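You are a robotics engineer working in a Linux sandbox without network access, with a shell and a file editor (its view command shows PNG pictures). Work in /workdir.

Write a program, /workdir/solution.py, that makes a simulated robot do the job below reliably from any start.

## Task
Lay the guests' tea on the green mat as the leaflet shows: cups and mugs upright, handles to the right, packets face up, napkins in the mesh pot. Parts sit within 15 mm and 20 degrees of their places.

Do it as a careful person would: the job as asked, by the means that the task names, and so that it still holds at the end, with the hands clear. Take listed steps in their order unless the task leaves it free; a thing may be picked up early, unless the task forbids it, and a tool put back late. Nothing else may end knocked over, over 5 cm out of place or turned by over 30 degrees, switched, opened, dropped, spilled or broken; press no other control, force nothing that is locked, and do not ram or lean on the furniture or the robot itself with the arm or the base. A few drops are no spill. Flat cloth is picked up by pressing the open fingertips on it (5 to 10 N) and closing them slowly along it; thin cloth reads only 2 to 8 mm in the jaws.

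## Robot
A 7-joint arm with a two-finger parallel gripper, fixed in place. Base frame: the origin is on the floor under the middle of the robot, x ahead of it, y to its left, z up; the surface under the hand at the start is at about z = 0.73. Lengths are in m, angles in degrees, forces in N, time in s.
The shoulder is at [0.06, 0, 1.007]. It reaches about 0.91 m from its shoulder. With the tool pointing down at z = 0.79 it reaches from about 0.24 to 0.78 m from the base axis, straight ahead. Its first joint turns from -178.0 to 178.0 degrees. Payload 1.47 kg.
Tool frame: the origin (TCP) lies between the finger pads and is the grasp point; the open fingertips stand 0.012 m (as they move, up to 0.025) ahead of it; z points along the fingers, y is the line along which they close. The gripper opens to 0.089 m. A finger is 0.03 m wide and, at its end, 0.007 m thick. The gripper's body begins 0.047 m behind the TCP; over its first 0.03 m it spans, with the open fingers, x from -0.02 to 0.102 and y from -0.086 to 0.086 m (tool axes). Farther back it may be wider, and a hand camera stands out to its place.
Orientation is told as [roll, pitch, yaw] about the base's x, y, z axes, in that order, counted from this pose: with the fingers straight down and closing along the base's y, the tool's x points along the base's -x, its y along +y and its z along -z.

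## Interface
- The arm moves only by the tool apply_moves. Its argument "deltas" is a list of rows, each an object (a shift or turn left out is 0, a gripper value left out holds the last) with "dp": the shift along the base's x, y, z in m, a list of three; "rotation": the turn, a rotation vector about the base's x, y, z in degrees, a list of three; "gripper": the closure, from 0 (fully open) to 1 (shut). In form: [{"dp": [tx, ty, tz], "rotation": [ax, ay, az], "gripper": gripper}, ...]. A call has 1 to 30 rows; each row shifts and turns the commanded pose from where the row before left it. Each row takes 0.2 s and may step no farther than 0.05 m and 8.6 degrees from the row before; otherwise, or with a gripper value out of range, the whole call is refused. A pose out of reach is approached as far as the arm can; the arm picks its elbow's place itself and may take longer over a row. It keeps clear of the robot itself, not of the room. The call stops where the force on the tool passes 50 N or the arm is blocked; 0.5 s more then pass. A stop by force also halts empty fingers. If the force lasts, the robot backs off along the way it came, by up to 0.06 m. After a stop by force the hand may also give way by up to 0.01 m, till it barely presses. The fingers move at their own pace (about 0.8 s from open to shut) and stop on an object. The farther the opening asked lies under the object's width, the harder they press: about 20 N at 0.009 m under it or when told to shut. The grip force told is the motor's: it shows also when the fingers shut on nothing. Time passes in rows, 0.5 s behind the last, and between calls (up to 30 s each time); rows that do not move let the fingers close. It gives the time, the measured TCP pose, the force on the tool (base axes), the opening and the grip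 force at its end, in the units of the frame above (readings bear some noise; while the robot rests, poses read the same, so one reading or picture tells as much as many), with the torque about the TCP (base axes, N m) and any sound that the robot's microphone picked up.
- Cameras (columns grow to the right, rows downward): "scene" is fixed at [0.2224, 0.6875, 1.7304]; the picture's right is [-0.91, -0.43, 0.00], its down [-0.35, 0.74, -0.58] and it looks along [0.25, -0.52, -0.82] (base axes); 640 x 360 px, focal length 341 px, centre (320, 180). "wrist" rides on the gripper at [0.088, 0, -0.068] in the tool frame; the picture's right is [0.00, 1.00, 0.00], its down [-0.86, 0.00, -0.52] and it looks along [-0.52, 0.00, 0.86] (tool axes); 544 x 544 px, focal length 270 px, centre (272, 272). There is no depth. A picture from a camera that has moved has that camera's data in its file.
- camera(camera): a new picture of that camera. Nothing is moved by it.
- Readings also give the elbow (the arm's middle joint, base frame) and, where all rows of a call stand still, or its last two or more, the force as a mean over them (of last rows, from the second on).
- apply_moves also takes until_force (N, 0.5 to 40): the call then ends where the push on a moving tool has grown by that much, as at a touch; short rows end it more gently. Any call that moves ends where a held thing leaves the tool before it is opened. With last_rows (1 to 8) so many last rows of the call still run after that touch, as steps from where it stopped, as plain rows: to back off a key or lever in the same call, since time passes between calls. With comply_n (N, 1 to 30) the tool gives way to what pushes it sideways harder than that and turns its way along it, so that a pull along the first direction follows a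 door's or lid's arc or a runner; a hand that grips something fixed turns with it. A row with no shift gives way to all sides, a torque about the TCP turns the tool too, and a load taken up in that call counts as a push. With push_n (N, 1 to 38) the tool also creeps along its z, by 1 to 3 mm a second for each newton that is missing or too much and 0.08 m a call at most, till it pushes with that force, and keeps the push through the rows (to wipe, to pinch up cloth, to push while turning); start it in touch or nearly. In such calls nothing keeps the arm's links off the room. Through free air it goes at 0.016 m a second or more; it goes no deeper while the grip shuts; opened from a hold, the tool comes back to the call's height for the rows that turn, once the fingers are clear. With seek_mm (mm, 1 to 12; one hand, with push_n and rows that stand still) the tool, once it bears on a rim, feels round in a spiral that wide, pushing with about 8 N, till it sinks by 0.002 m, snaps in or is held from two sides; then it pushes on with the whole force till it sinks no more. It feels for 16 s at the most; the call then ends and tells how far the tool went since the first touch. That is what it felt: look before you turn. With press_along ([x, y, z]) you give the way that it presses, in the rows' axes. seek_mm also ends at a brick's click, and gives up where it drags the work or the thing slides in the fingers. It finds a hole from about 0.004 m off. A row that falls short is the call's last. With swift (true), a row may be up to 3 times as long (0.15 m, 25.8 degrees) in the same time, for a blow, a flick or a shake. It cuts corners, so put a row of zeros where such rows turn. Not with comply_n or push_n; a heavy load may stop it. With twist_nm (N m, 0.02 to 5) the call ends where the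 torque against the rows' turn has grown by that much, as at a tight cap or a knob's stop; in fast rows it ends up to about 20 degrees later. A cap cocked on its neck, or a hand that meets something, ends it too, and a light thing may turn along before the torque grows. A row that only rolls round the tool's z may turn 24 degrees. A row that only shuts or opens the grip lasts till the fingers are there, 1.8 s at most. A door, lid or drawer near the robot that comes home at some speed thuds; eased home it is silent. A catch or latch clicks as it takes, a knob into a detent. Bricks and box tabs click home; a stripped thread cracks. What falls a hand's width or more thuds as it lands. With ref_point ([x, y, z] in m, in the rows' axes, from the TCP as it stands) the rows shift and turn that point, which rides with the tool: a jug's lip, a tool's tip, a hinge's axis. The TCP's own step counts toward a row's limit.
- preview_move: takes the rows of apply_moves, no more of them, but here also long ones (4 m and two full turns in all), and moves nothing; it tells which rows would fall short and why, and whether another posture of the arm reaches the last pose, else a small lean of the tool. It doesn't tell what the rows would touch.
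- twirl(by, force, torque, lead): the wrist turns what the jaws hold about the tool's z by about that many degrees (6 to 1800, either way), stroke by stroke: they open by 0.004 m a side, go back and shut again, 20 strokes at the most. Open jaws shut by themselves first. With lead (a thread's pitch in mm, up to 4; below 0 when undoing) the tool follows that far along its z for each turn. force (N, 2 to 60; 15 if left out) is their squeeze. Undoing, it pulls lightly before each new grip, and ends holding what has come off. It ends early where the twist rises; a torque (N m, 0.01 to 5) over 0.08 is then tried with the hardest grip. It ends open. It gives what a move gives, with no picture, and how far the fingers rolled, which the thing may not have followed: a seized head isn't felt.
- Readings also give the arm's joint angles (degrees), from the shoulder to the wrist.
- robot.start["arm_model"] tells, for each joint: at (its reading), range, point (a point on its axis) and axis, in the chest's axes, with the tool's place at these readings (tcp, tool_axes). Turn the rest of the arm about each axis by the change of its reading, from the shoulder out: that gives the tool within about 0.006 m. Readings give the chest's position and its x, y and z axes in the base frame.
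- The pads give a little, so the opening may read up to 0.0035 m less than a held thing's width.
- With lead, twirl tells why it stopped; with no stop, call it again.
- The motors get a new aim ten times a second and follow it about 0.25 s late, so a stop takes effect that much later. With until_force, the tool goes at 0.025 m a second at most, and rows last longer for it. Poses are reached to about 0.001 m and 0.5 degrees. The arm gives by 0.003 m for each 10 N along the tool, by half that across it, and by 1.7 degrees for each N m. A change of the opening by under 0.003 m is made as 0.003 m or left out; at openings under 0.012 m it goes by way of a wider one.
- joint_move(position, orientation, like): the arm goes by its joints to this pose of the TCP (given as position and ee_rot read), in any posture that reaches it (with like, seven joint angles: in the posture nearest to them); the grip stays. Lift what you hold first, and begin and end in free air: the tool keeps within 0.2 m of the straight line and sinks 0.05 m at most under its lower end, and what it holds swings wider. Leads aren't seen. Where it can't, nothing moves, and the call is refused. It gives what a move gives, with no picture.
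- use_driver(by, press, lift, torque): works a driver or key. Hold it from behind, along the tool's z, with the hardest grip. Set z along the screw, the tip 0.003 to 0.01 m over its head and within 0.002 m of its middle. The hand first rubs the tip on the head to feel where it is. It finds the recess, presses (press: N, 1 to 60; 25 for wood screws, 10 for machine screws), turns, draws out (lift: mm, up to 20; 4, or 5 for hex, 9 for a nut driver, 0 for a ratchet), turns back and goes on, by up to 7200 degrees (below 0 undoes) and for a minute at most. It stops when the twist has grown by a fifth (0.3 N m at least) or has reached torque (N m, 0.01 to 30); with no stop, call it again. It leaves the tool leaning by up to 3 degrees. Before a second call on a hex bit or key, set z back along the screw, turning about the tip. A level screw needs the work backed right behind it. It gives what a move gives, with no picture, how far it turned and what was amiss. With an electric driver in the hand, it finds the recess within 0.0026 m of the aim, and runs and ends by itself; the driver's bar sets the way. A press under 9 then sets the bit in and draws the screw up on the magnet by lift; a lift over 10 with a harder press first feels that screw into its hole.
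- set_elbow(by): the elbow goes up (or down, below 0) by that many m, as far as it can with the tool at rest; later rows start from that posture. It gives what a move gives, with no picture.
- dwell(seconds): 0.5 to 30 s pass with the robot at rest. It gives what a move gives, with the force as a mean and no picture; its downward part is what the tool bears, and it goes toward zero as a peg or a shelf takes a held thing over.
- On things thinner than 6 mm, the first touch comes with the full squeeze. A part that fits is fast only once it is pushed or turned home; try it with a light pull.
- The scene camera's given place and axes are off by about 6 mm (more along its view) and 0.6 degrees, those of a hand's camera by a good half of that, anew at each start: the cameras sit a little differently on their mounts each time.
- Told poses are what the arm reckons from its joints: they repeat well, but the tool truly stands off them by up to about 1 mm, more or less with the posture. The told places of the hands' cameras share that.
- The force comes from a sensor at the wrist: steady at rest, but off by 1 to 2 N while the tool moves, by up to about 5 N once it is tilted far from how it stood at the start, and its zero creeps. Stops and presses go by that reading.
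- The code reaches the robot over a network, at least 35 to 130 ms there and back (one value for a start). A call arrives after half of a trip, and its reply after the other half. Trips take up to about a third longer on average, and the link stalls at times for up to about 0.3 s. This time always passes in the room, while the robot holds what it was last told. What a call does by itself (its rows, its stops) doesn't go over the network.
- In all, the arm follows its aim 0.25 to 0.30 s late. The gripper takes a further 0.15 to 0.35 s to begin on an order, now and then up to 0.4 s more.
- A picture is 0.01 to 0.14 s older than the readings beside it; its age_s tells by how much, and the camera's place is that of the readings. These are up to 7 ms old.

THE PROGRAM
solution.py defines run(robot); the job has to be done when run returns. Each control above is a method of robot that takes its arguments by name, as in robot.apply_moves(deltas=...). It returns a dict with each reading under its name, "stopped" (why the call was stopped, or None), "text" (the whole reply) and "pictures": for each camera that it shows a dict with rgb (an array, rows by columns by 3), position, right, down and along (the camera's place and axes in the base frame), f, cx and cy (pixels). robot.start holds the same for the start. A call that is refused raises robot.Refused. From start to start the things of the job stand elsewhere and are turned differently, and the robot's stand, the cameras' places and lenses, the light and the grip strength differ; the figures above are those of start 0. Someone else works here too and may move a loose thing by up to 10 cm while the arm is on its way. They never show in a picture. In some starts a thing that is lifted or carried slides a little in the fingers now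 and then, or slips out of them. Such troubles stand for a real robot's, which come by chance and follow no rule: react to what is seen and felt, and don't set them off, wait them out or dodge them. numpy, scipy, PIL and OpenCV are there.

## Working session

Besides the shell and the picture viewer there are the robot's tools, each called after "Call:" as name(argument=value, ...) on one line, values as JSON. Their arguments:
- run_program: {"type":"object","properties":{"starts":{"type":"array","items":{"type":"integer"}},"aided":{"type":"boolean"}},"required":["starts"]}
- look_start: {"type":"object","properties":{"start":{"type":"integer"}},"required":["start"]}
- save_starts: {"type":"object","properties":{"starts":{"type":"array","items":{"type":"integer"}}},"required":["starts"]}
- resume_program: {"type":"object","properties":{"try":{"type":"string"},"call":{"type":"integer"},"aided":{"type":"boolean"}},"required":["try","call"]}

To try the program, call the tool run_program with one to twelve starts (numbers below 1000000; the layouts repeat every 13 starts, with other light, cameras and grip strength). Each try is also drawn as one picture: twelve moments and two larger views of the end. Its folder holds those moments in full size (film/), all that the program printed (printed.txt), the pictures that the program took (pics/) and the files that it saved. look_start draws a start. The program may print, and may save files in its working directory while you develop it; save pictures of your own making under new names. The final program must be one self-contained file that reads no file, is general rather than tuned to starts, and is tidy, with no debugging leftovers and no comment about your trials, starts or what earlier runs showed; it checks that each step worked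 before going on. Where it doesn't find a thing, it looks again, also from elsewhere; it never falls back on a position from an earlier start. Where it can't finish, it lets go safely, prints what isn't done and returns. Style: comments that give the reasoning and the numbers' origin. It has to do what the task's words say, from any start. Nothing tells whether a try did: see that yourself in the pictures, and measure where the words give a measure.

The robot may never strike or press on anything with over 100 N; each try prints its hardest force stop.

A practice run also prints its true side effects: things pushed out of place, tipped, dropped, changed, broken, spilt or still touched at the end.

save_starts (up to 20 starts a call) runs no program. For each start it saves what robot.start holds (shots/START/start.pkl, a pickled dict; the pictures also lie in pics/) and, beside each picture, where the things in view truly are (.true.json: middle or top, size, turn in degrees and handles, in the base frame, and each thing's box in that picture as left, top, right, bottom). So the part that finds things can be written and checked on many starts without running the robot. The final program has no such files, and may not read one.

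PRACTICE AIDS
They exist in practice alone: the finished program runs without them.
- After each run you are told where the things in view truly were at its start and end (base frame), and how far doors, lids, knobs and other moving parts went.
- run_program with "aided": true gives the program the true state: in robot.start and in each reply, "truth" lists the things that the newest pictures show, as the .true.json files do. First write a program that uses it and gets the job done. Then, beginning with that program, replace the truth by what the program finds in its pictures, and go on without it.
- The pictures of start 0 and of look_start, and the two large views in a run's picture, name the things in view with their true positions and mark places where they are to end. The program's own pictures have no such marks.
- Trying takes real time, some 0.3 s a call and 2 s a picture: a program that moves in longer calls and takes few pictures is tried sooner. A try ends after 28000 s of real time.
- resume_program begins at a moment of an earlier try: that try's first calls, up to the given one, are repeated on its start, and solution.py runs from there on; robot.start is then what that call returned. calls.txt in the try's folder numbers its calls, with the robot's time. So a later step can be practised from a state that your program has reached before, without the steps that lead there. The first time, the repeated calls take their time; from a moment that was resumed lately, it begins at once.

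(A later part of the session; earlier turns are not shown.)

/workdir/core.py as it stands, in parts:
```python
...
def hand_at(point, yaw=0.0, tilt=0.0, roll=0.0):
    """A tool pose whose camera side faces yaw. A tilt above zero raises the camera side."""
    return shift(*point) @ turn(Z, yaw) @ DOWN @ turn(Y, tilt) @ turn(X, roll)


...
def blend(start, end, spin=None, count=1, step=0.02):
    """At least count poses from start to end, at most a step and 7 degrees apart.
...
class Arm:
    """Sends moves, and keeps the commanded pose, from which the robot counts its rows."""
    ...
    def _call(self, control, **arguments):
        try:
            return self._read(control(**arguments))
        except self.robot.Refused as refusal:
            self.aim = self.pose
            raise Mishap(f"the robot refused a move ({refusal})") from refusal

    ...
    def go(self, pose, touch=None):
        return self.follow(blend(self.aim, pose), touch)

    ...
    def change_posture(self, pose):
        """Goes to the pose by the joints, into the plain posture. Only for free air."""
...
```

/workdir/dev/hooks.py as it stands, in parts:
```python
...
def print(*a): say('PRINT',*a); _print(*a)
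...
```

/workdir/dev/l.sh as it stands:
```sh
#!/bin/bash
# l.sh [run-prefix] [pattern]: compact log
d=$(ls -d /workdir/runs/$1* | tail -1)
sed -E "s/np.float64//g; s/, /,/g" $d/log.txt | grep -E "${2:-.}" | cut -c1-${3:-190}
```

```bash
cd /workdir; dev/l.sh 021_start53 '.' 170 | grep -B9 -A3 "fell short" | head -70
```

```text
  #577 set_e n0 t1100 p[0.3041,0.2466,0.8611] F[-0.2,-0.8,-0.3] w0.0155/0 q[27,3,34,134,-30,70,-13]  
  #578 apply n11 t1103 p[0.2929,0.2471,0.854] F[-0.3,-0.7,-0.1] w0.0155/0 q[28,3,37,136,-33,70,-40]  
  #579 set_e n0 t1104 p[0.2931,0.247,0.8541] F[-0.3,-0.7,-0.3] w0.0155/0 q[28,3,37,136,-33,70,-40]  
  #580 apply n11 t1107 p[0.2834,0.2486,0.8464] F[-0.5,-0.8,0.0] w0.0155/0 q[30,4,39,139,-37,69,-68]  
  #581 set_e n0 t1108 p[0.2835,0.2485,0.8464] F[-0.5,-0.7,0.1] w0.0155/0 q[30,4,39,139,-37,69,-68]  
  #582 apply n11 t1111 p[0.274,0.2498,0.838] F[-0.5,-0.5,-0.1] w0.0155/0 q[31,5,41,140,-41,69,-94]  
  #583 set_e n0 t1112 p[0.2742,0.2499,0.8381] F[-0.6,-0.6,-0.2] w0.0155/0 q[31,5,41,140,-41,69,-94]  
  #584 apply n11 t1115 p[0.2646,0.2519,0.8316] F[-0.5,-0.4,-0.1] w0.0155/0 q[32,6,43,142,-45,69,-119]  
  #585 set_e n0 t1116 p[0.2646,0.2519,0.8316] F[-0.4,-0.5,-0.2] w0.0155/0 q[32,6,43,142,-45,69,-119]  
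PRINT mishap fetch saucer | the arm stopped (it fell short)
  #586 apply n1 g t1118 p[0.2646,0.2519,0.8316] F[-0.4,-0.4,0.0] w0.0888/0 q[32,6,43,142,-45,69,-119]  
  #587 apply n12 t1121 p[0.2748,0.2468,0.8392] F[-0.2,-0.6,0.0] w0.0888/0 q[31,5,41,140,-41,70,-92]  
  #588 set_e n0 t1122 p[0.2747,0.247,0.8393] F[-0.2,-0.5,-0.1] w0.0888/0 q[31,5,41,140,-41,70,-92]  
--
  #620 set_e n0 t1184 p[0.2934,0.2295,0.8593] F[-0.6,-0.6,-0.4] w0.0155/0 q[33,-4,31,143,-32,64,-18]  
  #621 apply n12 t1187 p[0.281,0.2292,0.8504] F[-0.7,-1.1,-0.7] w0.0155/0 q[36,-5,32,147,-36,62,-48]  
  #622 set_e n0 t1188 p[0.2813,0.2293,0.8505] F[-0.7,-0.7,-0.4] w0.0155/0 q[36,-5,32,147,-36,62,-48]  
  #623 apply n11 t1191 p[0.2693,0.2294,0.8435] F[-0.7,-0.7,-0.1] w0.0155/0 q[38,-6,33,150,-40,60,-75]  
  #624 set_e n0 t1192 p[0.2694,0.2294,0.8434] F[-0.7,-0.7,0.0] w0.0155/0 q[38,-6,33,150,-40,60,-75]  
  #625 apply n11 t1194 p[0.2574,0.2296,0.8357] F[-0.8,-0.8,-0.1] w0.0155/0 q[41,-6,34,153,-44,59,-102]  
  #626 set_e n0 t1195 p[0.2577,0.2293,0.8355] F[-0.7,-0.8,-0.2] w0.0155/0 q[41,-6,34,153,-44,59,-102]  
  #627 apply n11 t1198 p[0.2465,0.2289,0.8282] F[-0.5,-0.7,-0.1] w0.0155/0 q[44,-7,34,156,-48,57,-126]  
  #628 set_e n0 t1199 p[0.2466,0.229,0.8283] F[-0.6,-0.7,-0.1] w0.0155/0 q[44,-7,34,156,-48,57,-126]  
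PRINT mishap fetch saucer | the arm stopped (it fell short)
  #629 apply n1 g t1201 p[0.2466,0.229,0.8282] F[-0.5,-0.6,0.0] w0.0884/0 q[44,-7,34,156,-48,57,-126]  
  #630 apply n12 t1205 p[0.2553,0.1854,0.8351] F[-0.8,-0.6,-0.3] w0.0884/0 q[41,-16,32,162,-40,54,-104]  
  #631 set_e n0 t1206 p[0.2553,0.1854,0.8351] F[-0.8,-0.9,-0.2] w0.0884/0 q[41,-16,32,162,-40,54,-104]  
--
  #655 set_e n0 t1252 p[0.3747,0.1562,0.8701] F[-0.2,-0.5,-0.9] w0.0164/0 q[-11,2,31,131,10,69,85]  
  #656 apply n10 t1255 p[0.3724,0.1299,0.8562] F[-0.4,-0.4,-0.5] w0.0164/0 q[-16,3,27,134,18,68,48]  
  #657 set_e n0 t1256 p[0.3724,0.1301,0.8562] F[-0.3,-0.4,-0.6] w0.0164/0 q[-16,3,27,134,18,68,48]  
  #658 apply n10 t1259 p[0.3721,0.1045,0.8424] F[-0.2,-0.3,-0.6] w0.0164/0 q[-21,3,24,137,26,67,11]  
  #659 set_e n0 t1260 p[0.372,0.1046,0.8424] F[0.0,-0.1,-0.6] w0.0164/0 q[-21,3,24,137,26,67,11]  
  #660 apply n10 t1262 p[0.3756,0.0789,0.8281] F[-0.2,-0.2,-0.8] w0.0164/0 q[-26,5,20,140,34,65,-26]  
  #661 set_e n0 t1263 p[0.3757,0.079,0.8282] F[-0.3,-0.1,-0.7] w0.0164/0 q[-26,5,20,140,34,65,-26]  
  #662 apply n10 t1266 p[0.379,0.0536,0.8152] F[-0.1,-0.1,-0.6] w0.0164/0 q[-38,7,24,143,41,62,-59]  
  #663 set_e n0 t1267 p[0.3792,0.0537,0.8153] F[-0.2,-0.1,-0.5] w0.0164/0 q[-38,7,24,143,41,62,-59]  
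PRINT mishap fetch saucer | the arm stopped (it fell short)
  #664 apply n1 g t1268 p[0.3792,0.0538,0.8153] F[-0.1,-0.1,-0.7] w0.0888/0 q[-38,7,24,143,41,62,-59]  
  #665 apply n12 t1272 p[0.4343,0.1553,0.8461] F[0.0,-0.2,-0.7] w0.0888/0 q[-15,12,30,126,14,62,4]  
  #666 set_e n0 t1273 p[0.4344,0.1553,0.846] F[-0.1,-0.3,-0.6] w0.0888/0 q[-15,12,30,126,14,62,4]  
```

```bash
cd /workdir; dev/l.sh 021_start53 '.' 150 | awk '/#5[5-9][0-9] |#6[0-9][0-9] |#7[0-2][0-9] /{f=1} f{print} /#725/{exit}' | grep -vE "set_e" | cut -c1-140 | head -130
```

```text
  #550 apply n12 t1050 p[0.3174,0.2314,0.8577] F[-0.4,-0.4,-0.1] w0.0888/0 q[24,4,35,134,-31,70,-2]  
  #552 apply n11 t1054 p[0.327,0.2311,0.8669] F[-0.6,-0.5,-0.2] w0.0888/0 q[23,4,33,132,-27,71,24]  
  #554 apply n11 t1058 p[0.3357,0.2313,0.8754] F[-0.3,-0.3,-0.3] w0.0888/0 q[22,3,30,130,-23,71,52]  
  #556 apply n11 t1062 p[0.3465,0.2316,0.8842] F[-0.2,-0.3,-0.6] w0.0888/0 q[21,3,28,128,-19,71,80]  
  #558 apply n11 t1066 p[0.357,0.2332,0.8928] F[-0.3,-0.3,-0.7] w0.0888/0 q[20,2,26,126,-15,71,107]  
  #560 apply n11 t1069 p[0.3692,0.2342,0.902] F[-0.4,-0.1,-0.6] w0.0888/0 q[19,2,24,125,-11,71,134]  
  #562 apply n11 t1073 p[0.381,0.2354,0.91] F[-0.5,-0.6,-0.4] w0.0888/0 q[18,2,22,123,-8,70,159]  
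  #564 pic 65 look saucer
  finds [(1.0,0,'(-0.078 0.134 0.000 0)')]
NOT THERE cup
  finds []
LOOK saucer 0 (-0.078 0.134 0.000 0) ERR [0.2 0.3] dyaw 0 tilt 0 foot 0.734
FETCH saucer [-0.044  0.044  0.03 ] yaw -135 lean 45
  #565 apply n1 g t1077 p[0.3809,0.2355,0.9099] F[-0.5,-0.3,-0.4] w0.0155/0 q[18,2,22,123,-8,70,159]  
  #566 apply n12 t1080 p[0.367,0.2377,0.9016] F[-0.4,-0.2,0.0] w0.0155/0 q[20,2,24,125,-11,70,129]  
  #568 apply n12 t1084 p[0.3515,0.2401,0.8922] F[-0.4,-0.2,-0.2] w0.0155/0 q[21,2,26,127,-15,70,99]  
  #570 apply n12 t1088 p[0.3381,0.2424,0.8843] F[-0.2,-0.4,-0.1] w0.0155/0 q[23,2,28,129,-18,70,69]  
  #572 apply n11 t1092 p[0.3259,0.2438,0.8769] F[-0.4,-0.4,-0.2] w0.0155/0 q[24,2,30,130,-22,70,42]  
  #574 apply n11 t1096 p[0.3145,0.245,0.8692] F[-0.4,-0.4,-0.2] w0.0155/0 q[26,2,32,132,-26,70,14]  
  #576 apply n11 t1100 p[0.3039,0.2466,0.8609] F[-0.4,-0.7,-0.4] w0.0155/0 q[27,3,34,134,-30,70,-13]  
  #578 apply n11 t1103 p[0.2929,0.2471,0.854] F[-0.3,-0.7,-0.1] w0.0155/0 q[28,3,37,136,-33,70,-40]  
  #580 apply n11 t1107 p[0.2834,0.2486,0.8464] F[-0.5,-0.8,0.0] w0.0155/0 q[30,4,39,139,-37,69,-68]  
  #582 apply n11 t1111 p[0.274,0.2498,0.838] F[-0.5,-0.5,-0.1] w0.0155/0 q[31,5,41,140,-41,69,-94]  
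  #584 apply n11 t1115 p[0.2646,0.2519,0.8316] F[-0.5,-0.4,-0.1] w0.0155/0 q[32,6,43,142,-45,69,-119]  
PRINT mishap fetch saucer | the arm stopped (it fell short)
  #586 apply n1 g t1118 p[0.2646,0.2519,0.8316] F[-0.4,-0.4,0.0] w0.0888/0 q[32,6,43,142,-45,69,-119]  
  #587 apply n12 t1121 p[0.2748,0.2468,0.8392] F[-0.2,-0.6,0.0] w0.0888/0 q[31,5,41,140,-41,70,-92]  
  #589 apply n12 t1125 p[0.2855,0.2432,0.8471] F[-0.7,-0.6,-0.4] w0.0888/0 q[30,4,38,138,-37,70,-63]  
  #591 apply n12 t1129 p[0.2967,0.2397,0.8558] F[-0.6,-0.5,-0.4] w0.0888/0 q[28,3,35,136,-32,70,-33]  
  #593 apply n12 t1133 p[0.3073,0.237,0.8636] F[-0.3,-0.6,-0.1] w0.0888/0 q[27,3,33,134,-28,71,-4]  
  #595 apply n11 t1137 p[0.3166,0.2355,0.8717] F[-0.6,-0.5,-0.2] w0.0888/0 q[26,2,31,133,-25,71,24]  
  #597 apply n11 t1141 p[0.3282,0.2339,0.8797] F[-0.6,-0.6,-0.4] w0.0888/0 q[24,2,29,131,-21,71,51]  
  #599 apply n11 t1144 p[0.34,0.2327,0.887] F[-0.4,-0.6,-0.4] w0.0888/0 q[23,1,27,129,-18,71,79]  
  #601 apply n11 t1148 p[0.3523,0.2314,0.8946] F[-0.5,-0.3,-0.5] w0.0888/0 q[21,1,25,128,-14,70,106]  
  #603 apply n11 t1152 p[0.3658,0.2308,0.9025] F[-0.4,-0.4,-0.5] w0.0888/0 q[20,1,23,126,-11,70,134]  
  #605 apply n11 t1156 p[0.3784,0.2291,0.9097] F[-0.5,-0.3,-0.3] w0.0888/0 q[18,0,21,125,-8,70,158]  
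  #607 pic 66 look saucer
  finds [(1.0,0,'(-0.078 0.134 0.000 0)')]
NOT THERE cup
LOOK saucer 0 (-0.078 0.134 0.000 0) ERR [0.2 0.3] dyaw 0 tilt 0 foot 0.734
FETCH saucer [-0.054  0.031  0.03 ] yaw -120 lean 45
  #608 apply n1 g t1159 p[0.3785,0.2291,0.9097] F[-0.5,-0.2,-0.4] w0.0155/0 q[18,0,21,125,-8,70,158]  
  #609 apply n12 t1163 p[0.3626,0.2295,0.9014] F[-0.4,-0.3,-0.3] w0.0155/0 q[20,0,23,127,-12,69,129]  
  #611 apply n12 t1167 p[0.3478,0.2291,0.8922] F[-0.7,-0.4,-0.5] w0.0155/0 q[23,-1,25,130,-16,69,99]  
  #613 apply n12 t1171 p[0.3326,0.2296,0.8844] F[-0.5,-0.4,-0.3] w0.0155/0 q[25,-2,27,133,-20,68,70]  
  #615 apply n12 t1175 p[0.3194,0.2292,0.8756] F[-0.4,-0.7,-0.4] w0.0155/0 q[27,-2,28,136,-24,67,41]  
  #617 apply n12 t1179 p[0.3058,0.2292,0.8674] F[-0.7,-0.7,-0.5] w0.0155/0 q[30,-3,30,140,-28,66,11]  
  #619 apply n12 t1183 p[0.2933,0.2294,0.8593] F[-0.5,-0.7,-0.5] w0.0155/0 q[33,-4,31,143,-32,64,-18]  
  #621 apply n12 t1187 p[0.281,0.2292,0.8504] F[-0.7,-1.1,-0.7] w0.0155/0 q[36,-5,32,147,-36,62,-48]  
  #623 apply n11 t1191 p[0.2693,0.2294,0.8435] F[-0.7,-0.7,-0.1] w0.0155/0 q[38,-6,33,150,-40,60,-75]  
  #625 apply n11 t1194 p[0.2574,0.2296,0.8357] F[-0.8,-0.8,-0.1] w0.0155/0 q[41,-6,34,153,-44,59,-102]  
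  #627 apply n11 t1198 p[0.2465,0.2289,0.8282] F[-0.5,-0.7,-0.1] w0.0155/0 q[44,-7,34,156,-48,57,-126]  
PRINT mishap fetch saucer | the arm stopped (it fell short)
  #629 apply n1 g t1201 p[0.2466,0.229,0.8282] F[-0.5,-0.6,0.0] w0.0884/0 q[44,-7,34,156,-48,57,-126]  
  #630 apply n12 t1205 p[0.2553,0.1854,0.8351] F[-0.8,-0.6,-0.3] w0.0884/0 q[41,-16,32,162,-40,54,-104]  
  #632 apply n12 t1209 p[0.2672,0.1869,0.8418] F[-0.9,-0.8,-0.4] w0.0884/0 q[34,-16,35,159,-35,55,-76]  
  #634 apply n12 t1213 p[0.2789,0.1876,0.8498] F[-0.9,-0.9,-0.3] w0.0884/0 q[28,-15,36,155,-30,56,-48]  
  #636 apply n12 t1217 p[0.291,0.1874,0.8565] F[-0.8,-0.9,-0.5] w0.0884/0 q[22,-14,36,152,-26,58,-20]  
  #638 apply n12 t1221 p[0.3044,0.188,0.8638] F[-0.7,-0.8,-0.8] w0.0884/0 q[17,-13,37,148,-22,59,9]  
  #640 apply n12 t1225 p[0.3184,0.1879,0.8714] F[-0.4,-0.9,-0.4] w0.0884/0 q[12,-12,38,144,-18,61,38]  
  #642 apply n12 t1229 p[0.3327,0.187,0.8782] F[-0.5,-0.8,-0.6] w0.0884/0 q[7,-10,38,141,-14,62,68]  
  #644 apply n12 t1233 p[0.3481,0.1855,0.8853] F[-0.6,-0.8,-0.5] w0.0884/0 q[3,-8,38,138,-11,64,98]  
  #646 apply n11 t1237 p[0.3637,0.1835,0.8923] F[-0.5,-0.7,-0.6] w0.0884/0 q[-1,-6,38,134,-8,66,125]  
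  #648 apply n11 t1240 p[0.3818,0.2263,0.8996] F[-0.3,-0.5,-0.3] w0.0884/0 q[-1,2,40,125,-8,69,163]  
  #650 pic 67 look saucer
  finds [(1.0,0,'(-0.078 0.134 0.000 0)')]
NOT THERE cup
  finds []
LOOK saucer 0 (-0.078 0.134 0.000 0) ERR [0.2 0.6] dyaw 0 tilt 0 foot 0.734
FETCH saucer [ 0.016 -0.061  0.03 ] yaw 15 lean 45
  #651 apply n1 g t1244 p[0.382,0.2261,0.8996] F[-0.4,-0.5,-0.5] w0.0164/0 q[-1,2,40,125,-8,69,163]  
  #652 apply n11 t1248 p[0.3786,0.1896,0.8853] F[-0.2,-0.8,-0.8] w0.0164/0 q[-6,2,36,128,1,69,125]  
  #654 apply n11 t1251 p[0.375,0.1561,0.8701] F[-0.2,-0.5,-0.8] w0.0164/0 q[-11,2,31,131,10,69,85]  
  #656 apply n10 t1255 p[0.3724,0.1299,0.8562] F[-0.4,-0.4,-0.5] w0.0164/0 q[-16,3,27,134,18,68,48]  
  #658 apply n10 t1259 p[0.3721,0.1045,0.8424] F[-0.2,-0.3,-0.6] w0.0164/0 q[-21,3,24,137,26,67,11]  
  #660 apply n10 t1262 p[0.3756,0.0789,0.8281] F[-0.2,-0.2,-0.8] w0.0164/0 q[-26,5,20,140,34,65,-26]  
  #662 apply n10 t1266 p[0.379,0.0536,0.8152] F[-0.1,-0.1,-0.6] w0.0164/0 q[-38,7,24,143,41,62,-59]  
PRINT mishap fetch saucer | the arm stopped (it fell short)
  #664 apply n1 g t1268 p[0.3792,0.0538,0.8153] F[-0.1,-0.1,-0.7] w0.0888/0 q[-38,7,24,143,41,62,-59]  
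  #665 apply n12 t1272 p[0.4343,0.1553,0.8461] F[0.0,-0.2,-0.7] w0.0888/0 q[-15,12,30,126,14,62,4]  
  #667 apply n11 t1276 p[0.3519,0.1572,0.8771] F[-0.2,-0.6,-1.0] w0.0888/0 q[-4,-15,34,145,6,56,36]  
  #669 apply n11 t1280 p[0.2902,0.197,0.9052] F[-0.5,-0.5,-0.7] w0.0888/0 q[7,-44,43,160,18,50,57]  
  #671 pic 68 look saucer
  finds [(1.0,0,'(-0.078 0.134 0.000 0)')]
NOT THERE mug
NOT THERE cup
  finds []
LOOK saucer 0 (-0.078 0.134 0.000 0) ERR [0.2 0.3] dyaw 0 tilt 0 foot 0.734
FETCH saucer [ 0.031 -0.054  0.03 ] yaw -150 lean 45
  #672 apply n1 g t1284 p[0.2904,0.197,0.9052] F[-0.2,-0.7,-0.4] w0.0155/0 q[39,-34,11,160,-12,49,81]  
  #673 apply n11 t1287 p[0.3095,0.1716,0.8886] F[-0.5,-0.8,-0.6] w0.0155/0 q[32,-24,6,154,-4,54,89]  
  #674 apply n11 t1290 p[0.3299,0.1469,0.8689] F[-0.3,-0.3,-0.8] w0.0155/0 q[25,-14,0,147,6,59,98]  
  #675 apply n10 t1292 p[0.3528,0.1243,0.8522] F[-0.2,-0.4,-0.8] w0.0155/0 q[20,-4,-7,141,17,63,104]  
  #676 apply n10 t1295 p[0.381,0.0974,0.8354] F[-0.3,0.1,-0.6] w0.0155/0 q[13,6,-12,135,28,68,110]  
  #677 apply n10 t1298 p[0.4101,0.0658,0.8202] F[0.0,0.0,-0.6] w0.0155/0 q[7,15,-16,130,39,73,115]  
  #679 apply n4 u t1302 p[0.3854,0.1075,0.772] F[-0.2,0.0,-0.5] w0.0155/0 q[12,19,-15,136,46,65,111]  
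  #680 apply n6 u t1304 p[0.3815,0.1146,0.7638] F[0.2,-0.4,-0.7] w0.0155/0 q[13,20,-14,136,48,64,111]  
  #681 apply n1 g t1305 p[0.3814,0.1152,0.7648] F[-1.2,0.6,2.2] w0.0061/27 q[13,20,-14,136,48,64,111]  
DELIVER (-0.075 0.141 0.000 0)
  #682 apply n6 t1307 p[0.3826,0.1259,0.7955] F[-0.1,-0.4,-1.4] w0.0048/27 q[14,14,-15,137,46,66,116]  
  #683 apply n2 u t1309 p[0.3829,0.1249,0.7761] F[0.1,-0.9,1.0] w0.0048/26 q[14,18,-14,136,48,64,113]  
  #684 apply n8 u t1310 p[0.3828,0.1247,0.774] F[0.8,-0.5,0.2] w0.0053/27 q[13,18,-14,136,48,64,113] stopped in row 4: the force on the tool
  #685 apply n1 g t1311 p[0.3827,0.1257,0.7739] F[0.0,-0.3,-0.7] w0.0160/0 q[14,18,-14,136,48,64,113]  
  #686 apply n3 t1312 p[0.4033,0.0877,0.8153] F[-0.2,-0.1,-0.8] w0.0160/0 q[11,14,-17,132,41,71,116]  
  #688 apply n1 g t1315 p[0.4036,0.0881,0.8164] F[-0.3,0.1,-0.8] w0.0888/0 q[11,14,-17,132,41,71,116]  
  #689 apply n12 t1319 p[0.4839,0.0875,0.8249] F[0.0,-0.2,-0.3] w0.0888/0 q[8,25,-13,112,37,77,91]  
  #690 apply n12 t1322 p[0.55,0.0896,0.8343] F[-0.1,-0.2,-0.3] w0.0888/0 q[4,35,-7,93,32,83,63]  
  #691 apply n12 t1325 p[0.5498,0.0988,0.8442] F[0.0,-0.3,-0.7] w0.0888/0 q[2,35,-2,92,26,84,33]  
  #692 apply n12 t1328 p[0.5516,0.108,0.8534] F[0.0,-0.3,-0.7] w0.0888/0 q[0,34,4,90,20,83,2]  
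  #693 apply n11 t1331 p[0.5522,0.1171,0.863] F[0.0,-0.2,-0.7] w0.0888/0 q[-2,34,9,89,14,84,-26]  
  #694 apply n11 t1334 p[0.555,0.1263,0.8708] F[-0.2,-0.6,-0.6] w0.0888/0 q[-4,34,14,87,8,84,-53]  
  #695 apply n11 t1337 p[0.5565,0.1361,0.8794] F[-0.3,-0.4,-0.8] w0.0888/0 q[-5,33,20,87,2,83,-81]  
  #697 apply n11 t1340 p[0.559,0.1464,0.889] F[-0.4,-0.7,-0.6] w0.0888/0 q[-7,33,26,87,-4,83,-109]  
  #699 apply n11 t1344 p[0.4879,0.1673,0.8974] F[-0.3,-0.5,-0.7] w0.0888/0 q[-12,19,34,106,-4,76,-136]  
  #701 apply n11 t1348 p[0.4159,0.1864,0.9056] F[-0.1,-0.8,-0.7] w0.0888/0 q[-14,5,40,122,1,71,-164]  
  #703 pic 69 look saucer
  finds [(1.0,0,'(-0.075 0.141 0.000 0)')]
NOT THERE cup
  finds []
LOOK saucer 0 (-0.075 0.141 0.000 0) ERR [1.  0.3] dyaw 0 tilt 0 foot 0.734
  #704 apply n12 t1353 p[0.3655,0.1401,0.9055] F[-0.3,-0.7,-0.7] w0.0888/0 q[-16,-11,36,136,11,69,-138]  
  #706 apply n12 t1357 p[0.3567,0.0808,0.9056] F[-0.1,-0.4,-0.7] w0.0888/0 q[-22,-18,34,141,12,70,-107]  
  #708 apply n12 t1361 p[0.3749,0.0147,0.9054] F[-0.3,-0.7,-0.4] w0.0888/0 q[-6,-14,8,140,3,68,-69]  
  #709 apply n12 t1364 p[0.3833,-0.0554,0.9055] F[-0.1,-0.9,-0.6] w0.0888/0 q[-14,-13,6,139,0,66,-36]  
  #710 apply n12 t1368 p[0.3794,-0.1272,0.9053] F[-0.1,-0.3,-0.3] w0.0888/0 q[-22,-10,3,137,-4,65,-3]  
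  #711 apply n12 t1370 p[0.3642,-0.1993,0.905] F[-0.2,-0.4,-0.8] w0.0888/0 q[-30,-8,0,135,-7,64,30]  
  #712 apply n12 t1374 p[0.3379,-0.2696,0.9059] F[-0.2,-0.6,-0.7] w0.0888/0 q[-36,-5,-3,132,-11,62,65]  
  #713 apply n11 t1376 p[0.3484,-0.3331,0.9053] F[-0.3,-0.7,-0.5] w0.0888/0 q[-38,5,-6,121,-12,64,98]  
  #714 apply n11 t1379 p[0.3838,-0.3892,0.9056] F[-0.2,-0.5,-0.7] w0.0888/0 q[-36,17,-9,105,-12,67,130]  
  #715 pic 70 look saucer
```

```bash
cd /workdir; ls runs/021_start53 | head -20; sed -n 565,570p runs/021_start53/calls.txt | cut -c1-400; cat build.sh; cat dev/rec.py 2>/dev/null | head -60; ls dev
```

```text
calls.txt
film
film.png
log.txt
p000.pkl
p001.pkl
p002.pkl
p003.pkl
p004.pkl
p005.pkl
p006.pkl
p007.pkl
p008.pkl
p009.pkl
p010.pkl
p011.pkl
p012.pkl
p013.pkl
p014.pkl
p015.pkl
565 1076.7 s apply_moves
566 1080.1 s apply_moves
567 1081.1 s set_elbow
568 1084.1 s apply_moves
569 1085.1 s set_elbow
570 1088.1 s apply_moves
#!/bin/bash
cd /workdir
cat src/[0-9]*.py > core.py
if [ "$1" = dev ]; then shift; cat core.py dev/wrap.py $(for f in "$@"; do echo dev/$f.py; done) > solution.py; else cp core.py solution.py; fi
python3 -m py_compile solution.py && wc -l solution.py
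all.sh
base.py
chk.py
crop.py
data.py
drop.py
e1.py
e2.py
e3.py
e4.py
e5.py
e6.py
e7.py
ed.py
g.py
hooks.py
l.sh
m.py
m2.py
mock.py
show.py
t0.py
t1.py
t10.py
t11.py
t12.py
t13.py
t2.py
t3.py
t4.py
t5.py
t6.py
t7.py
t8.py
t9.py
vis0.py
why.py
wrap.py
```

```bash
cd /workdir; cat dev/wrap.py; cat dev/mock.py; cat dev/all.sh; cat dev/ed.py; cat dev/chk.py
```

```text
# ======== dev wrapper
import pickle as _pk, time as _time, traceback as _tb
_L=open('log.txt','w')
def say(*a): _L.write(' '.join(map(str,a))+'\n'); _L.flush()
class Rec:
    def __init__(s,robot): s._r=robot; s.start=robot.start; s.Refused=robot.Refused; s.n=0; s.calls=0; s.last=robot.start; s.truth=robot.start.get('truth'); s.tag=''; s.cal=s.note=None; _pk.dump(robot.start,open('start.pkl','wb'))
    def __getattr__(s,name):
        def f(**kw):
            s.calls+=1
            r=getattr(s._r,name)(**kw)
            if r.get('truth'): s.truth=r['truth']
            if name=='camera':
                P=dict(r['pictures'][kw['camera']]); P['rgb']=cv2.imencode('.png',P['rgb'])[1]
                _pk.dump(dict(P,reading={k:v for k,v in s.last.items() if k not in('pictures','text','truth')},truth=s.truth,call=s.calls,tag=s.tag,cal=s.cal,note=s.note),open('p%03d.pkl'%s.n,'wb')); say('  #%d pic %d %s'%(s.calls,s.n,s.tag)); s.n+=1
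            elif 'position' in r:
                s.last=r; d=kw.get('deltas',[])
                say('  #%d %s n%d%s t%.0f p%s F%s w%.4f/%.0f q%s %s'%(s.calls,name[:5],len(d),' g' if d and 'gripper' in d[0] else ' u' if 'until_force' in kw else '',r['t'],r['position'],r['wrist_force'],r['grip_width'],r['grasp_force'],np.round(r['joint angles']).astype(int).tolist(),(r['stopped'] or '')[:110]),{k:v for k,v in r.items() if 'sound' in k or 'hear' in k} or '')
            return r
        return f
# kinematic mock: python3 dev/mock.py [-v] [-j seed] layouts...
import sys,time,warnings,os,copy; sys.path.insert(0,'/workdir/dev'); warnings.simplefilter('ignore')
from data import *
import core
class Fake:
    Refused=RuntimeError
    def __init__(s,st):
        s.start=st; s.K=Kinematics(st); s.q=np.array(st['joint angles'],float); s.aim=pose_of(st); s.w=OPEN; s.obj=0; s.rows=s.calls=0; s.min6=99; s.max3=0
    def rep(s):
        s.calls+=1; p=s.K.forward(s.q[None])[0][0]
        return {'position':p[:3,3].tolist(),'ee_rot':Rotation.from_matrix((p@inverse(TOLD_ZERO))[:3,:3]).as_euler('xyz',degrees=True).tolist(),'joint angles':s.q.tolist(),'grip_width':s.w,'grasp_force':0,'stopped':None}
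    def step(s):
        for _ in range(4):
            t,p,a=s.K.forward(s.q[None]); t,p,a=t[0],p[0],a[0]
            e=np.r_[s.aim[:3,3]-t[:3,3],.25*Rotation.from_matrix(s.aim[:3,:3]@t[:3,:3].T).as_rotvec()]
            J=np.hstack([np.cross(a,t[:3,3]-p),.25*a]).T
            s.q=np.clip(s.q+np.clip(np.degrees(J.T@np.linalg.solve(J@J.T+1e-4*np.eye(6),e)),-10,10),s.K.low-6,s.K.high+6)
        s.min6=min(s.min6,s.q[5]); s.max3=max(s.max3,abs(s.q[2]))
    def apply_moves(s,deltas,until_force=None,**k):
        assert 1<=len(deltas)<=30
        for r in deltas:
            s.rows+=1
            if 'gripper' in r: s.w=max(OPEN*(1-r['gripper']),s.obj); continue
            assert norm(np.array(r['dp']))<.05 and norm(np.array(r.setdefault('rotation',[0,0,0])))<8.6,r
            a=turn(r['rotation'],1.)@s.aim; a[:3,3]=s.aim[:3,3]+r['dp']; s.aim=a; s.step()
        return s.rep()
    def set_elbow(s,by): s.q=s.K.refine(s.aim[None],s.q[None],12)[0][0]; return s.rep()
    def joint_move(s,position,orientation,like):
        s.aim=pose_of({'position':position,'ee_rot':orientation}); s.q=s.K.refine(s.aim[None],np.array([like]),12)[0][0]; return s.rep()
core.print=print
V='-v' in sys.argv
def uv(j,p): q=inverse(j.room.mat)@p; return '(%.2f %.2f %.0f)'%(*q[:2,3],bearing(q[:,0]) if abs(q[2,0])<.5 else bearing(-q[:,2]))
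class Mock(Job):
    def survey(s):
        c='/tmp/room_%s.pkl'%s.d[-2:]
        mat,S=survey(s.d,[0,4,5,6,7,8])
        s.room=Room(mat); s.planner=Planner(s.arm,s.room); s.home=viewing(mat[:3,3],bearing(mat[:,0]),0,.4); s.arm.change_posture(s.home)
        r=s.room
        if os.path.exists(c):
            r.fixtures,r.votes,ps=pickle.load(open(c,'rb')); r._measure()
            for p,(i,q) in zip(r.parts,ps): p.shape,p.pose,p.lost=p.shapes[i],q,False
        else:
            s.real=True; s.map_room(S); s.real=False
            pickle.dump((r.fixtures,r.votes,[(p.shapes.index(p.shape),p.pose) for p in r.parts]),open(c,'wb'))
        s.log=[]; s.pics=0
        if s.rng is not None:
            for p in r.parts:
                if s.rng.random()<.5: s.jump(p)
    def jump(s,p):
        r=s.room
        for _ in range(50):
            a=s.rng.uniform(0,360); d=s.rng.uniform(.04,.1); q=shift(*(d*turn(Z,a)[:3,0]))@p.pose@turn(Z,s.rng.uniform(-25,25))
            pts=apply(q,p.shape.balls[:,:3])
            if min(x.distance(pts).min() for x in r.solids(p))>.01 and r.lookup(r.top.astype(float),pts).min()>.9 and norm(q[:2,3])<.8 and (p.name in('cup','mug') or r.lookup(r.free,pts).min()>0): s.wipe(p); p.pose=q; return
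    def wipe(s,p): pass
    def touch(s,goal,force):
        if not s.held and force<=2.5: goal=shift(z=.005 if force==2 else .008)@goal; Job.touch(s,goal,force); return True
        return Job.touch(s,goal,force)
    def draw_near(s,p):
        a=uv(s,p.pose); r=Job.draw_near(s,p)
        if r: s.log.append('DRAW %s %s -> %s %s'%(p.name,a,uv(s,p.pose),s.arm.joints.round())); core.print('draw')
        return r
    real=False
    def recover(s): core.print('mishap',str(sys.exc_info()[1])); Job.recover(s)
    def shoot(s): s.pics+=1
    def finds(s,part,shot,points):
        if s.real: return Job.finds(s,part,shot,points)
        return [(1,part.shape,part.pose)]
    def shows(s,*a): return True
    def face_down(s,*a): return False
    def seize(s,part,grips,hand):
        s.robot.obj=grips.width; Job.seize(s,part,grips,hand); s.robot.obj=0; s.wipe(part)
        q=s.arm.joints
        s.log.append('%s%d %s lean%.0f'%(part.name[:6],(part.shapes+[part.shape]).index(part.shape),uv(s,part.pose),np.degrees(np.arccos(-hand[2,2])))+(' q%s'%q.round().astype(int).tolist() if V else ''))
    def drive(s,path):
        if s.held:
            P=s.held[0]; B=apply(np.array(path)@inverse(s.held[2]),P.shape.balls[:,:3])[...,2].min(axis=1)-s.room.table
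            s.carry=' h %.0f/%.0f/%.0f n%d'%(1e3*B[:8].max(),1e3*B.mean(),1e3*B.max(),len(B)); s.H+=B.tolist(); s.H0.append(B[:8].max())
            s.tracks.append((P.name,(np.array(path)@inverse(s.held[2]))[:,:3,3],B))
        Job.drive(s,path)
    H=[];H0=[];tracks=[]
    def deliver(s,t):
        Job.deliver(s,t); s.log[-1]+=' -> '+uv(s,t)+s.carry+(' q%s'%s.arm.joints.round().astype(int).tolist() if V else '')
_note=Room.note; Room.note=lambda s,shot: shot is None or _note(s,shot)
def one(d,seed=None):
    msgs=[]; core.print=lambda *a:msgs.append(' '.join(a))
    f=Fake(start(d)); j=Mock(f); j.d=d; j.rng=None if seed is None else np.random.default_rng(seed*100+int(d[-2:])); t=time.time()
    try: msgs+=j.work()
    except Mishap as e: msgs.append('FATAL %s'%e)
    from collections import Counter
    print('L%d seed %s grips %d pics %d rows %d calls %d min6 %.0f max3 %.0f h0 %.0f h %.0f/%.0f t %.0f'%(int(d[-2:])%13,seed,len(j.log),j.pics,f.rows,f.calls,f.min6,f.max3,1e3*np.mean(j.H0),1e3*np.mean(j.H),1e3*np.percentile(j.H,90),time.time()-t),dict(Counter(msgs)),[p.name+uv(j,p.pose) for p in j.room.parts if not p.within(*PASSABLE)],flush=True)
    if V: print('\n'.join('   '+l for l in j.log))
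    im=np.zeros((500,800,3),np.uint8); im[:]=(40,40,40); r=j.room
    def px(p): q=apply(inverse(r.mat),np.atleast_2d(p)); return np.column_stack([480-q[:,1]*700,330-q[:,0]*700]).astype(np.int32)
    for c in px(r.cells[r.top]): cv2.circle(im,tuple(c.tolist()),1,(40,60,90),-1)
    for c in px(r.cells[r.top&(r.free==0)]): cv2.circle(im,tuple(c.tolist()),1,(110,110,110),-1)
    for so in r.solids():
        if so.reach<.5: cv2.polylines(im,[cv2.convexHull(px(skin(so)[:,:3]))],True,(255,255,255),1)
    for n,T,B in j.tracks:
        q=px(T)
        for a,b,h in zip(q,q[1:],B[1:]): cv2.line(im,tuple(a.tolist()),tuple(b.tolist()),(0,255,0) if h<.04 else (0,255,255) if h<.07 else (0,128,255) if h<.1 else (0,0,255),1)
    cv2.imwrite('/tmp/track%d.png'%(int(d[-2:])%13),im)
    return j
if __name__=='__main__':
    a=[x for x in sys.argv[1:] if x!='-v']; seed=None
    if a and a[0]=='-j': seed=int(a[1]); a=a[2:]
    for d in SURVEYS:
        if not a or str(int(d[-2:])%13) in a: one(d,seed)
#!/bin/bash
cd /workdir; export OMP_NUM_THREADS=1 OPENBLAS_NUM_THREADS=1
J=""; if [ "$1" = -j ]; then J="-j $2"; shift 2; fi
echo ${@:-0 1 2 3 4 5 6 7 8 9 10 11 12} | tr ' ' '\n' | xargs -P2 -I{} sh -c "timeout 400 python3 dev/mock.py $J {} 2>&1 | tail -3" | sed 's/; looking again//g' | cut -c1-330
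def sub(f,*pairs):
    f='/workdir/'+f; s=open(f).read()
    for a,b in pairs:
        if isinstance(a,tuple): i=s.index(a[0]); a=s[i:s.index(a[1],i) if a[1] else None]
        assert s.count(a)==1,(f,a,s.count(a))
        s=s.replace(a,b)
    open(f,'w').write(s)
# final state from the aided truth: chk.py RUNPREFIX
import sys; sys.path.insert(0,'/workdir/dev')
from t3 import *
for d in sorted(glob.glob('/workdir/runs/%s*'%sys.argv[1])):
    f=sorted(glob.glob(d+'/p[0-9]*.pkl')); T=pickle.load(open(f[-1],'rb'))['truth']
    m=truth_pose([t for t in T if t['name']=='green tea mat'][0]); out=[]; worst=(0,0)
    for p in setting(m):
        c=[t for t in T if SH.get(t['name']) is p.shapes]
        if not c: out.append(p.name+' unseen'); continue
        t=min(c,key=lambda t:apart(truth_pose(t),p.place)); q=truth_pose(t); k=360/p.shapes[0].period
        dy=abs(wrap(k*(bearing(q[:,0])-bearing(p.place[:,0]))))/k if k<3 else 0
        if p.name=='napkins': dy=abs(wrap(2*(t['yaw']+90-bearing(p.place[:,0]))))/2
        e=apart(q,p.place)*1e3; tl=t['tilt'] if p.name!='napkins' else min(t['tilt'],180-t['tilt'])
        worst=max(worst[0],e),max(worst[1],dy)
        if e>8 or dy>8 or tl>3: out.append('%s %.0fmm %.0fdeg tilt %s'%(p.name,e,dy,t['tilt']))
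    L=open(d+'/log.txt').read()
    print(d.split('/')[-1],'worst %.1f mm %.0f deg'%worst,out,'fetch',L.count('FETCH'),'mishap',L.count('PRINT mishap'),'draw',L.count('DRAW'),'mat',L.count('MAT MOVED'),'post',L.count('POSTURE')-1,'face',L.count('FACE True'),'cpu',L.strip().split()[-1], 'notdone',L.count('Not done'))
```

```bash
cd /workdir; ./build.sh; cat > /tmp/exp.py <<'E'

def run(robot):
    arm = Arm(robot)
    def err(tag):
        r = Rotation.from_matrix(arm.pose[:3,:3] @ arm.aim[:3,:3].T).as_rotvec(degrees=True)
        print(tag, np.round(1e3*(arm.pose-arm.aim)[:3,3],1), np.round(r,2), arm.joints.round())
    def raw(poses, elbow):
        for stretch in np.array_split(poses, -(-len(poses)//12)):
            rows=[]
            for pose in stretch:
                rotation = Rotation.from_matrix(pose[:3, :3] @ arm.aim[:3, :3].T).as_rotvec(degrees=True)
                rows.append({"dp": (pose[:3, 3] - arm.aim[:3, 3]).tolist(), "rotation": rotation.tolist()})
                arm.aim = pose
            arm._call(robot.apply_moves, deltas=rows); err('move')
            if elbow:
                arm._call(robot.set_elbow, by=0.3); err('  elbow')
    a = hand_at((0.38,-0.2,1.02), -140, 16); b = hand_at((0.3,-0.2,1.0), 100, 30)
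    raw(blend(arm.aim, a), False)
    raw(blend(a, b, 240, 60), False)
    raw(blend(b, a, -240, 60), True)
    raw(blend(a, b, 240, 60), True)
    for _ in range(4):
        arm._call(robot.set_elbow, by=0.3); err('  elbow')
        arm._call(robot.apply_moves, deltas=[{"dp":[0,0,0]}]); err('rest')
E
cat core.py /tmp/exp.py > solution.py
```

```text
1972 solution.py
```

Call:
run_program(starts=[53])

```text
start 53: the program ran to its end; ended at 60 s after 35 calls; force stops 0; side effects: none; picture: runs/022_start53/film.png
truly, at the start (base frame, m): banded saucer middle [0.327, -0.25, 0.74], turned 180.0 degrees; banded cup middle [0.308, 0.443, 0.762], turned -172.0 degrees; banded mug middle [0.415, 0.446, 0.77], turned -172.0 degrees; brass spoon middle [0.784, 0.28, 0.733], turned 166.0 degrees; banded saucer middle [0.32, -0.4, 0.74], turned 152.0 degrees; banded cup middle [0.311, 0.351, 0.762], turned 179.0 degrees; banded mug middle [0.418, 0.354, 0.77], turned 179.0 degrees; brass spoon middle [0.39, 0.183, 0.737], turned 85.0 degrees; orange snack packet middle [0.492, -0.308, 0.741], turned -88.0 degrees; purple snack packet middle [0.491, -0.41, 0.741], turned -90.0 degrees; blue snack packet middle [0.504, -0.223, 0.741], turned -89.0 degrees; small mesh pot middle [0.579, 0.309, 0.774], turned 166.0 degrees; napkin bundle middle [0.628, -0.34, 0.739], turned -13.0 degrees; green tea mat middle [0.427, 0.035, 0.732], turned -90.0 degrees; cup tray middle [0.368, 0.399, 0.738], turned -88.0 degrees; spoon rest middle [0.561, 0.429, 0.735], turned -90.0 degrees
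truly, at the end (base frame, m): banded saucer middle [0.327, -0.25, 0.74], turned 180.0 degrees; banded cup middle [0.308, 0.443, 0.762], turned -172.0 degrees; banded mug middle [0.415, 0.446, 0.77], turned -172.0 degrees; banded saucer middle [0.32, -0.4, 0.74], turned 152.0 degrees; banded cup middle [0.311, 0.351, 0.762], turned 179.0 degrees; banded mug middle [0.418, 0.354, 0.77], turned 179.0 degrees; brass spoon middle [0.39, 0.183, 0.737], turned 85.0 degrees; orange snack packet middle [0.492, -0.308, 0.741], turned -88.0 degrees; purple snack packet middle [0.491, -0.41, 0.741], turned -90.0 degrees; blue snack packet middle [0.504, -0.223, 0.741], turned -89.0 degrees; napkin bundle middle [0.628, -0.34, 0.739], turned -13.0 degrees; green tea mat middle [0.427, 0.035, 0.732], turned -90.0 degrees
 -175.]
move [78.6 13.  18.6] [-12.85  -1.41 118.28] [ 103.  -92.  -46.  102.  -67.  148. -131.]
  elbow [78.5 13.1 19. ] [-12.73  -1.76 118.48] [  60.  -26.  -72.  111.  -26.   96. -175.]
move [78.1 13.  18.6] [ -4.21   8.9  118.88] [  65.  -22.  -83.  105.  -13.   95. -136.]
  elbow [78.  12.9 18.6] [ -4.05   8.68 118.87] [  60.   -8.  -86.  106.   -3.   93. -146.]
move [77.8 14.2 18.7] [  7.56   4.64 118.84] [  42.  -12.  -72.  110.    6.   85. -104.]
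  elbow [77.7 13.1 18.5] [  7.69   4.55 118.88] [   7.   -4.  -42.  109.   14.   87. -111.]
move [76.7 12.9 17.9] [  8.57  -8.75 118.63] [  2. -16. -35. 122.  15.  69. -64.]
  elbow [76.8 13.  17.9] [  8.48  -8.69 118.61] [  2. -15. -35. 122.  15.  69. -64.]
move [76.5 13.3 17.3] [ -4.77 -15.55 118.17] [-10. -24. -19. 135.   9.  47. -11.]
  elbow [76.6 13.4 17.4] [ -4.77 -15.55 118.17] [-10. -24. -19. 135.   9.  47. -11.]
move [76.7 12.8 17.7] [  8.55  -8.76 118.44] [  1. -16. -35. 122.  15.  69. -64.]
  elbow [76.7 12.8 17.8] [  8.54  -8.77 118.34] [  1. -16. -35. 122.  15.  69. -64.]
move [77.6 13.  18.1] [  7.98   4.86 118.75] [   6.   -4.  -41.  109.   14.   87. -111.]
  elbow [77.6 13.  18.1] [  7.98   4.85 118.65] [   6.   -4.  -41.  109.   14.   87. -110.]
move [77.9 13.5 18.7] [ -4.22   8.63 119.02] [   8.   -0.  -38.  106.    4.   93. -153.]
  elbow [77.8 13.4 18.8] [ -4.21   8.64 118.92] [   8.   -0.  -38.  106.    4.   93. -153.]
move [78.4 12.9 19.1] [-12.51  -1.68 118.49] [  85.  -68.  -63.  106.  -53.  124. -146.]
  elbow [78.8 13.4 19.5] [-12.85  -1.82 118.57] [  62.  -28.  -72.  110.  -27.   97. -173.]
move [79.  13.4 19. ] [ -6.51 -16.56 117.81] [ 106.  -99.  -38.  113.  -74.  156. -175.]
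  elbow [79.2 13.1 19.4] [ -6.39 -16.23 117.84] [ 106.  -99.  -39.  113.  -74.  156. -175.]
  elbow [79.2 13.1 19.4] [ -6.39 -16.23 117.84] [ 106.  -99.  -39.  113.  -74.  156. -175.]
rest [79.2 13.1 19.4] [ -6.39 -16.23 117.84] [ 106.  -99.  -39.  113.  -74.  156. -175.]
  elbow [79.2 13.1 19.4] [ -6.39 -16.23 117.84] [ 106.  -99.  -39.  113.  -74.  156. -175.]
rest [79.2 13.1 19.4] [ -6.39 -16.23 117.84] [ 106.  -99.  -39.  113.  -74.  156. -175.]
  elbow [79.2 13.1 19.4] [ -6.39 -16.23 117.84] [ 106.  -99.  -39.  113.  -74.  156. -175.]
rest [79.2 13.1 19.4] [ -6.39 -16.23 117.84] [ 106.  -99.  -39.  113.  -74.  156. -175.]
  elbow [79.2 13.1 19.4] [ -6.39 -16.23 117.84] [ 106.  -99.  -39.  113.  -74.  156. -175.]
rest [79.2 13.1 19.4] [ -6.39 -16.23 117.84] [ 106.  -99.  -39.  113.  -74.  156. -175.]
```

```bash
cd /workdir; head -20 runs/022_start53/printed.txt; for s in 39 40 41 42 43 44 45 46 47 48 49 51; do echo -n "$(grep -c set_e runs/020_start$s/log.txt)/$(grep -c ' apply' runs/020_start$s/log.txt) "; done; echo; grep -h "PRINT mishap" runs/020_*/log.txt | sort | uniq -c
```

```text
move [-0.1  0.9 -0.4] [ 0.28  0.1  -0.04] [  61.  -45.  -47.  132.  -30.   91. -172.]
move [-0.8 12.8 -1. ] [ 0.66 -0.5  -1.35] [ 107. -100.  -38.  113.  -74.  156. -175.]
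move [15.  12.7  3.5] [  3.13  -1.58 -49.39] [ 107.  -99.  -38.  113.  -74.  156. -175.]
move [31.  12.7  7.5] [  7.01  -0.33 -97.29] [ 107.  -99.  -38.  113.  -74.  156. -175.]
move [47.  12.7 11.4] [  11.09    4.46 -145.05] [ 107.  -99.  -38.  113.  -74.  156. -175.]
move [63.  12.7 15.5] [-12.13 -12.26 165.78] [ 107.  -99.  -38.  113.  -74.  156. -175.]
move [79.  12.7 19.5] [ -6.21 -16.42 117.85] [ 107.  -99.  -38.  113.  -74.  156. -175.]
move [78.6 13.  18.6] [-12.85  -1.41 118.28] [ 103.  -92.  -46.  102.  -67.  148. -131.]
  elbow [78.5 13.1 19. ] [-12.73  -1.76 118.48] [  60.  -26.  -72.  111.  -26.   96. -175.]
move [78.1 13.  18.6] [ -4.21   8.9  118.88] [  65.  -22.  -83.  105.  -13.   95. -136.]
  elbow [78.  12.9 18.6] [ -4.05   8.68 118.87] [  60.   -8.  -86.  106.   -3.   93. -146.]
move [77.8 14.2 18.7] [  7.56   4.64 118.84] [  42.  -12.  -72.  110.    6.   85. -104.]
  elbow [77.7 13.1 18.5] [  7.69   4.55 118.88] [   7.   -4.  -42.  109.   14.   87. -111.]
move [76.7 12.9 17.9] [  8.57  -8.75 118.63] [  2. -16. -35. 122.  15.  69. -64.]
  elbow [76.8 13.  17.9] [  8.48  -8.69 118.61] [  2. -15. -35. 122.  15.  69. -64.]
move [76.5 13.3 17.3] [ -4.77 -15.55 118.17] [-10. -24. -19. 135.   9.  47. -11.]
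  elbow [76.6 13.4 17.4] [ -4.77 -15.55 118.17] [-10. -24. -19. 135.   9.  47. -11.]
move [76.7 12.8 17.7] [  8.55  -8.76 118.44] [  1. -16. -35. 122.  15.  69. -64.]
  elbow [76.7 12.8 17.8] [  8.54  -8.77 118.34] [  1. -16. -35. 122.  15.  69. -64.]
move [77.6 13.  18.1] [  7.98   4.86 118.75] [   6.   -4.  -41.  109.   14.   87. -111.]
146/463 164/477 145/499 142/447 156/463 128/466 122/495 134/449 111/438 141/464 148/487 157/465 
      1 PRINT mishap fetch blue packet | the fingers met something
      1 PRINT mishap fetch cup | the jaws did not close on it
      1 PRINT mishap fetch mug | the arm stopped (stopped in row 6: the held thing left the t
      1 PRINT mishap fetch mug | there is no free way
      1 PRINT mishap fetch pot | the arm stopped (stopped in row 5: the held thing left the t
      1 PRINT mishap fetch spoon | the arm stopped (stopped in row 3: the held thing left the t
      1 PRINT mishap fetch spoon | the arm stopped (stopped in row 4: the held thing left the t
      1 PRINT mishap fetch spoon | the arm stopped (stopped in row 8: the held thing left the t
```

```bash
cd /workdir; cat > /tmp/exp.py <<'E'

def run(robot):
    arm = Arm(robot)
    def err(tag):
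        r = Rotation.from_matrix(arm.pose[:3,:3] @ arm.aim[:3,:3].T).as_rotvec(degrees=True)
        return '%s %s %s q3 %d' % (tag, np.round(1e3*(arm.pose-arm.aim)[:3,3],1), np.round(r,1), arm.joints[2])
    def raw(poses, elbow, rebase=False):
        out=[]
        for stretch in np.array_split(poses, -(-len(poses)//12)):
            rows=[]
            for pose in stretch:
                rotation = Rotation.from_matrix(pose[:3, :3] @ arm.aim[:3, :3].T).as_rotvec(degrees=True)
                rows.append({"dp": (pose[:3, 3] - arm.aim[:3, 3]).tolist(), "rotation": rotation.tolist()})
                arm.aim = pose
            arm._call(robot.apply_moves, deltas=rows); out.append(err('move'))
            if elbow:
                arm._call(robot.set_elbow, by=0.3); out[-1]+=err(' | elbow')
                if rebase: arm.aim = arm.pose
        arm.aim0 = poses[-1]
        print(out[0]); print(out[-1])
        arm.go(poses[-1]) if rebase else None
        arm._call(robot.apply_moves, deltas=[{"dp":[0,0,0]}]*3); print(err('rest'))
    a = hand_at((0.42,0.1,1.1), -100, 16); b = hand_at((0.32,0.2,0.97), 100, 16)
    for elbow, rebase in ((False, False), (True, False), (True, True)):
        print('==', elbow, rebase)
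        arm.change_posture(a); print(err('start'))
        raw(blend(arm.aim, b, 200, 96), elbow, rebase)
        raw(blend(arm.aim, a, -200, 96), elbow, rebase)
E
cat core.py /tmp/exp.py > solution.py
```

```text
(no output)
```

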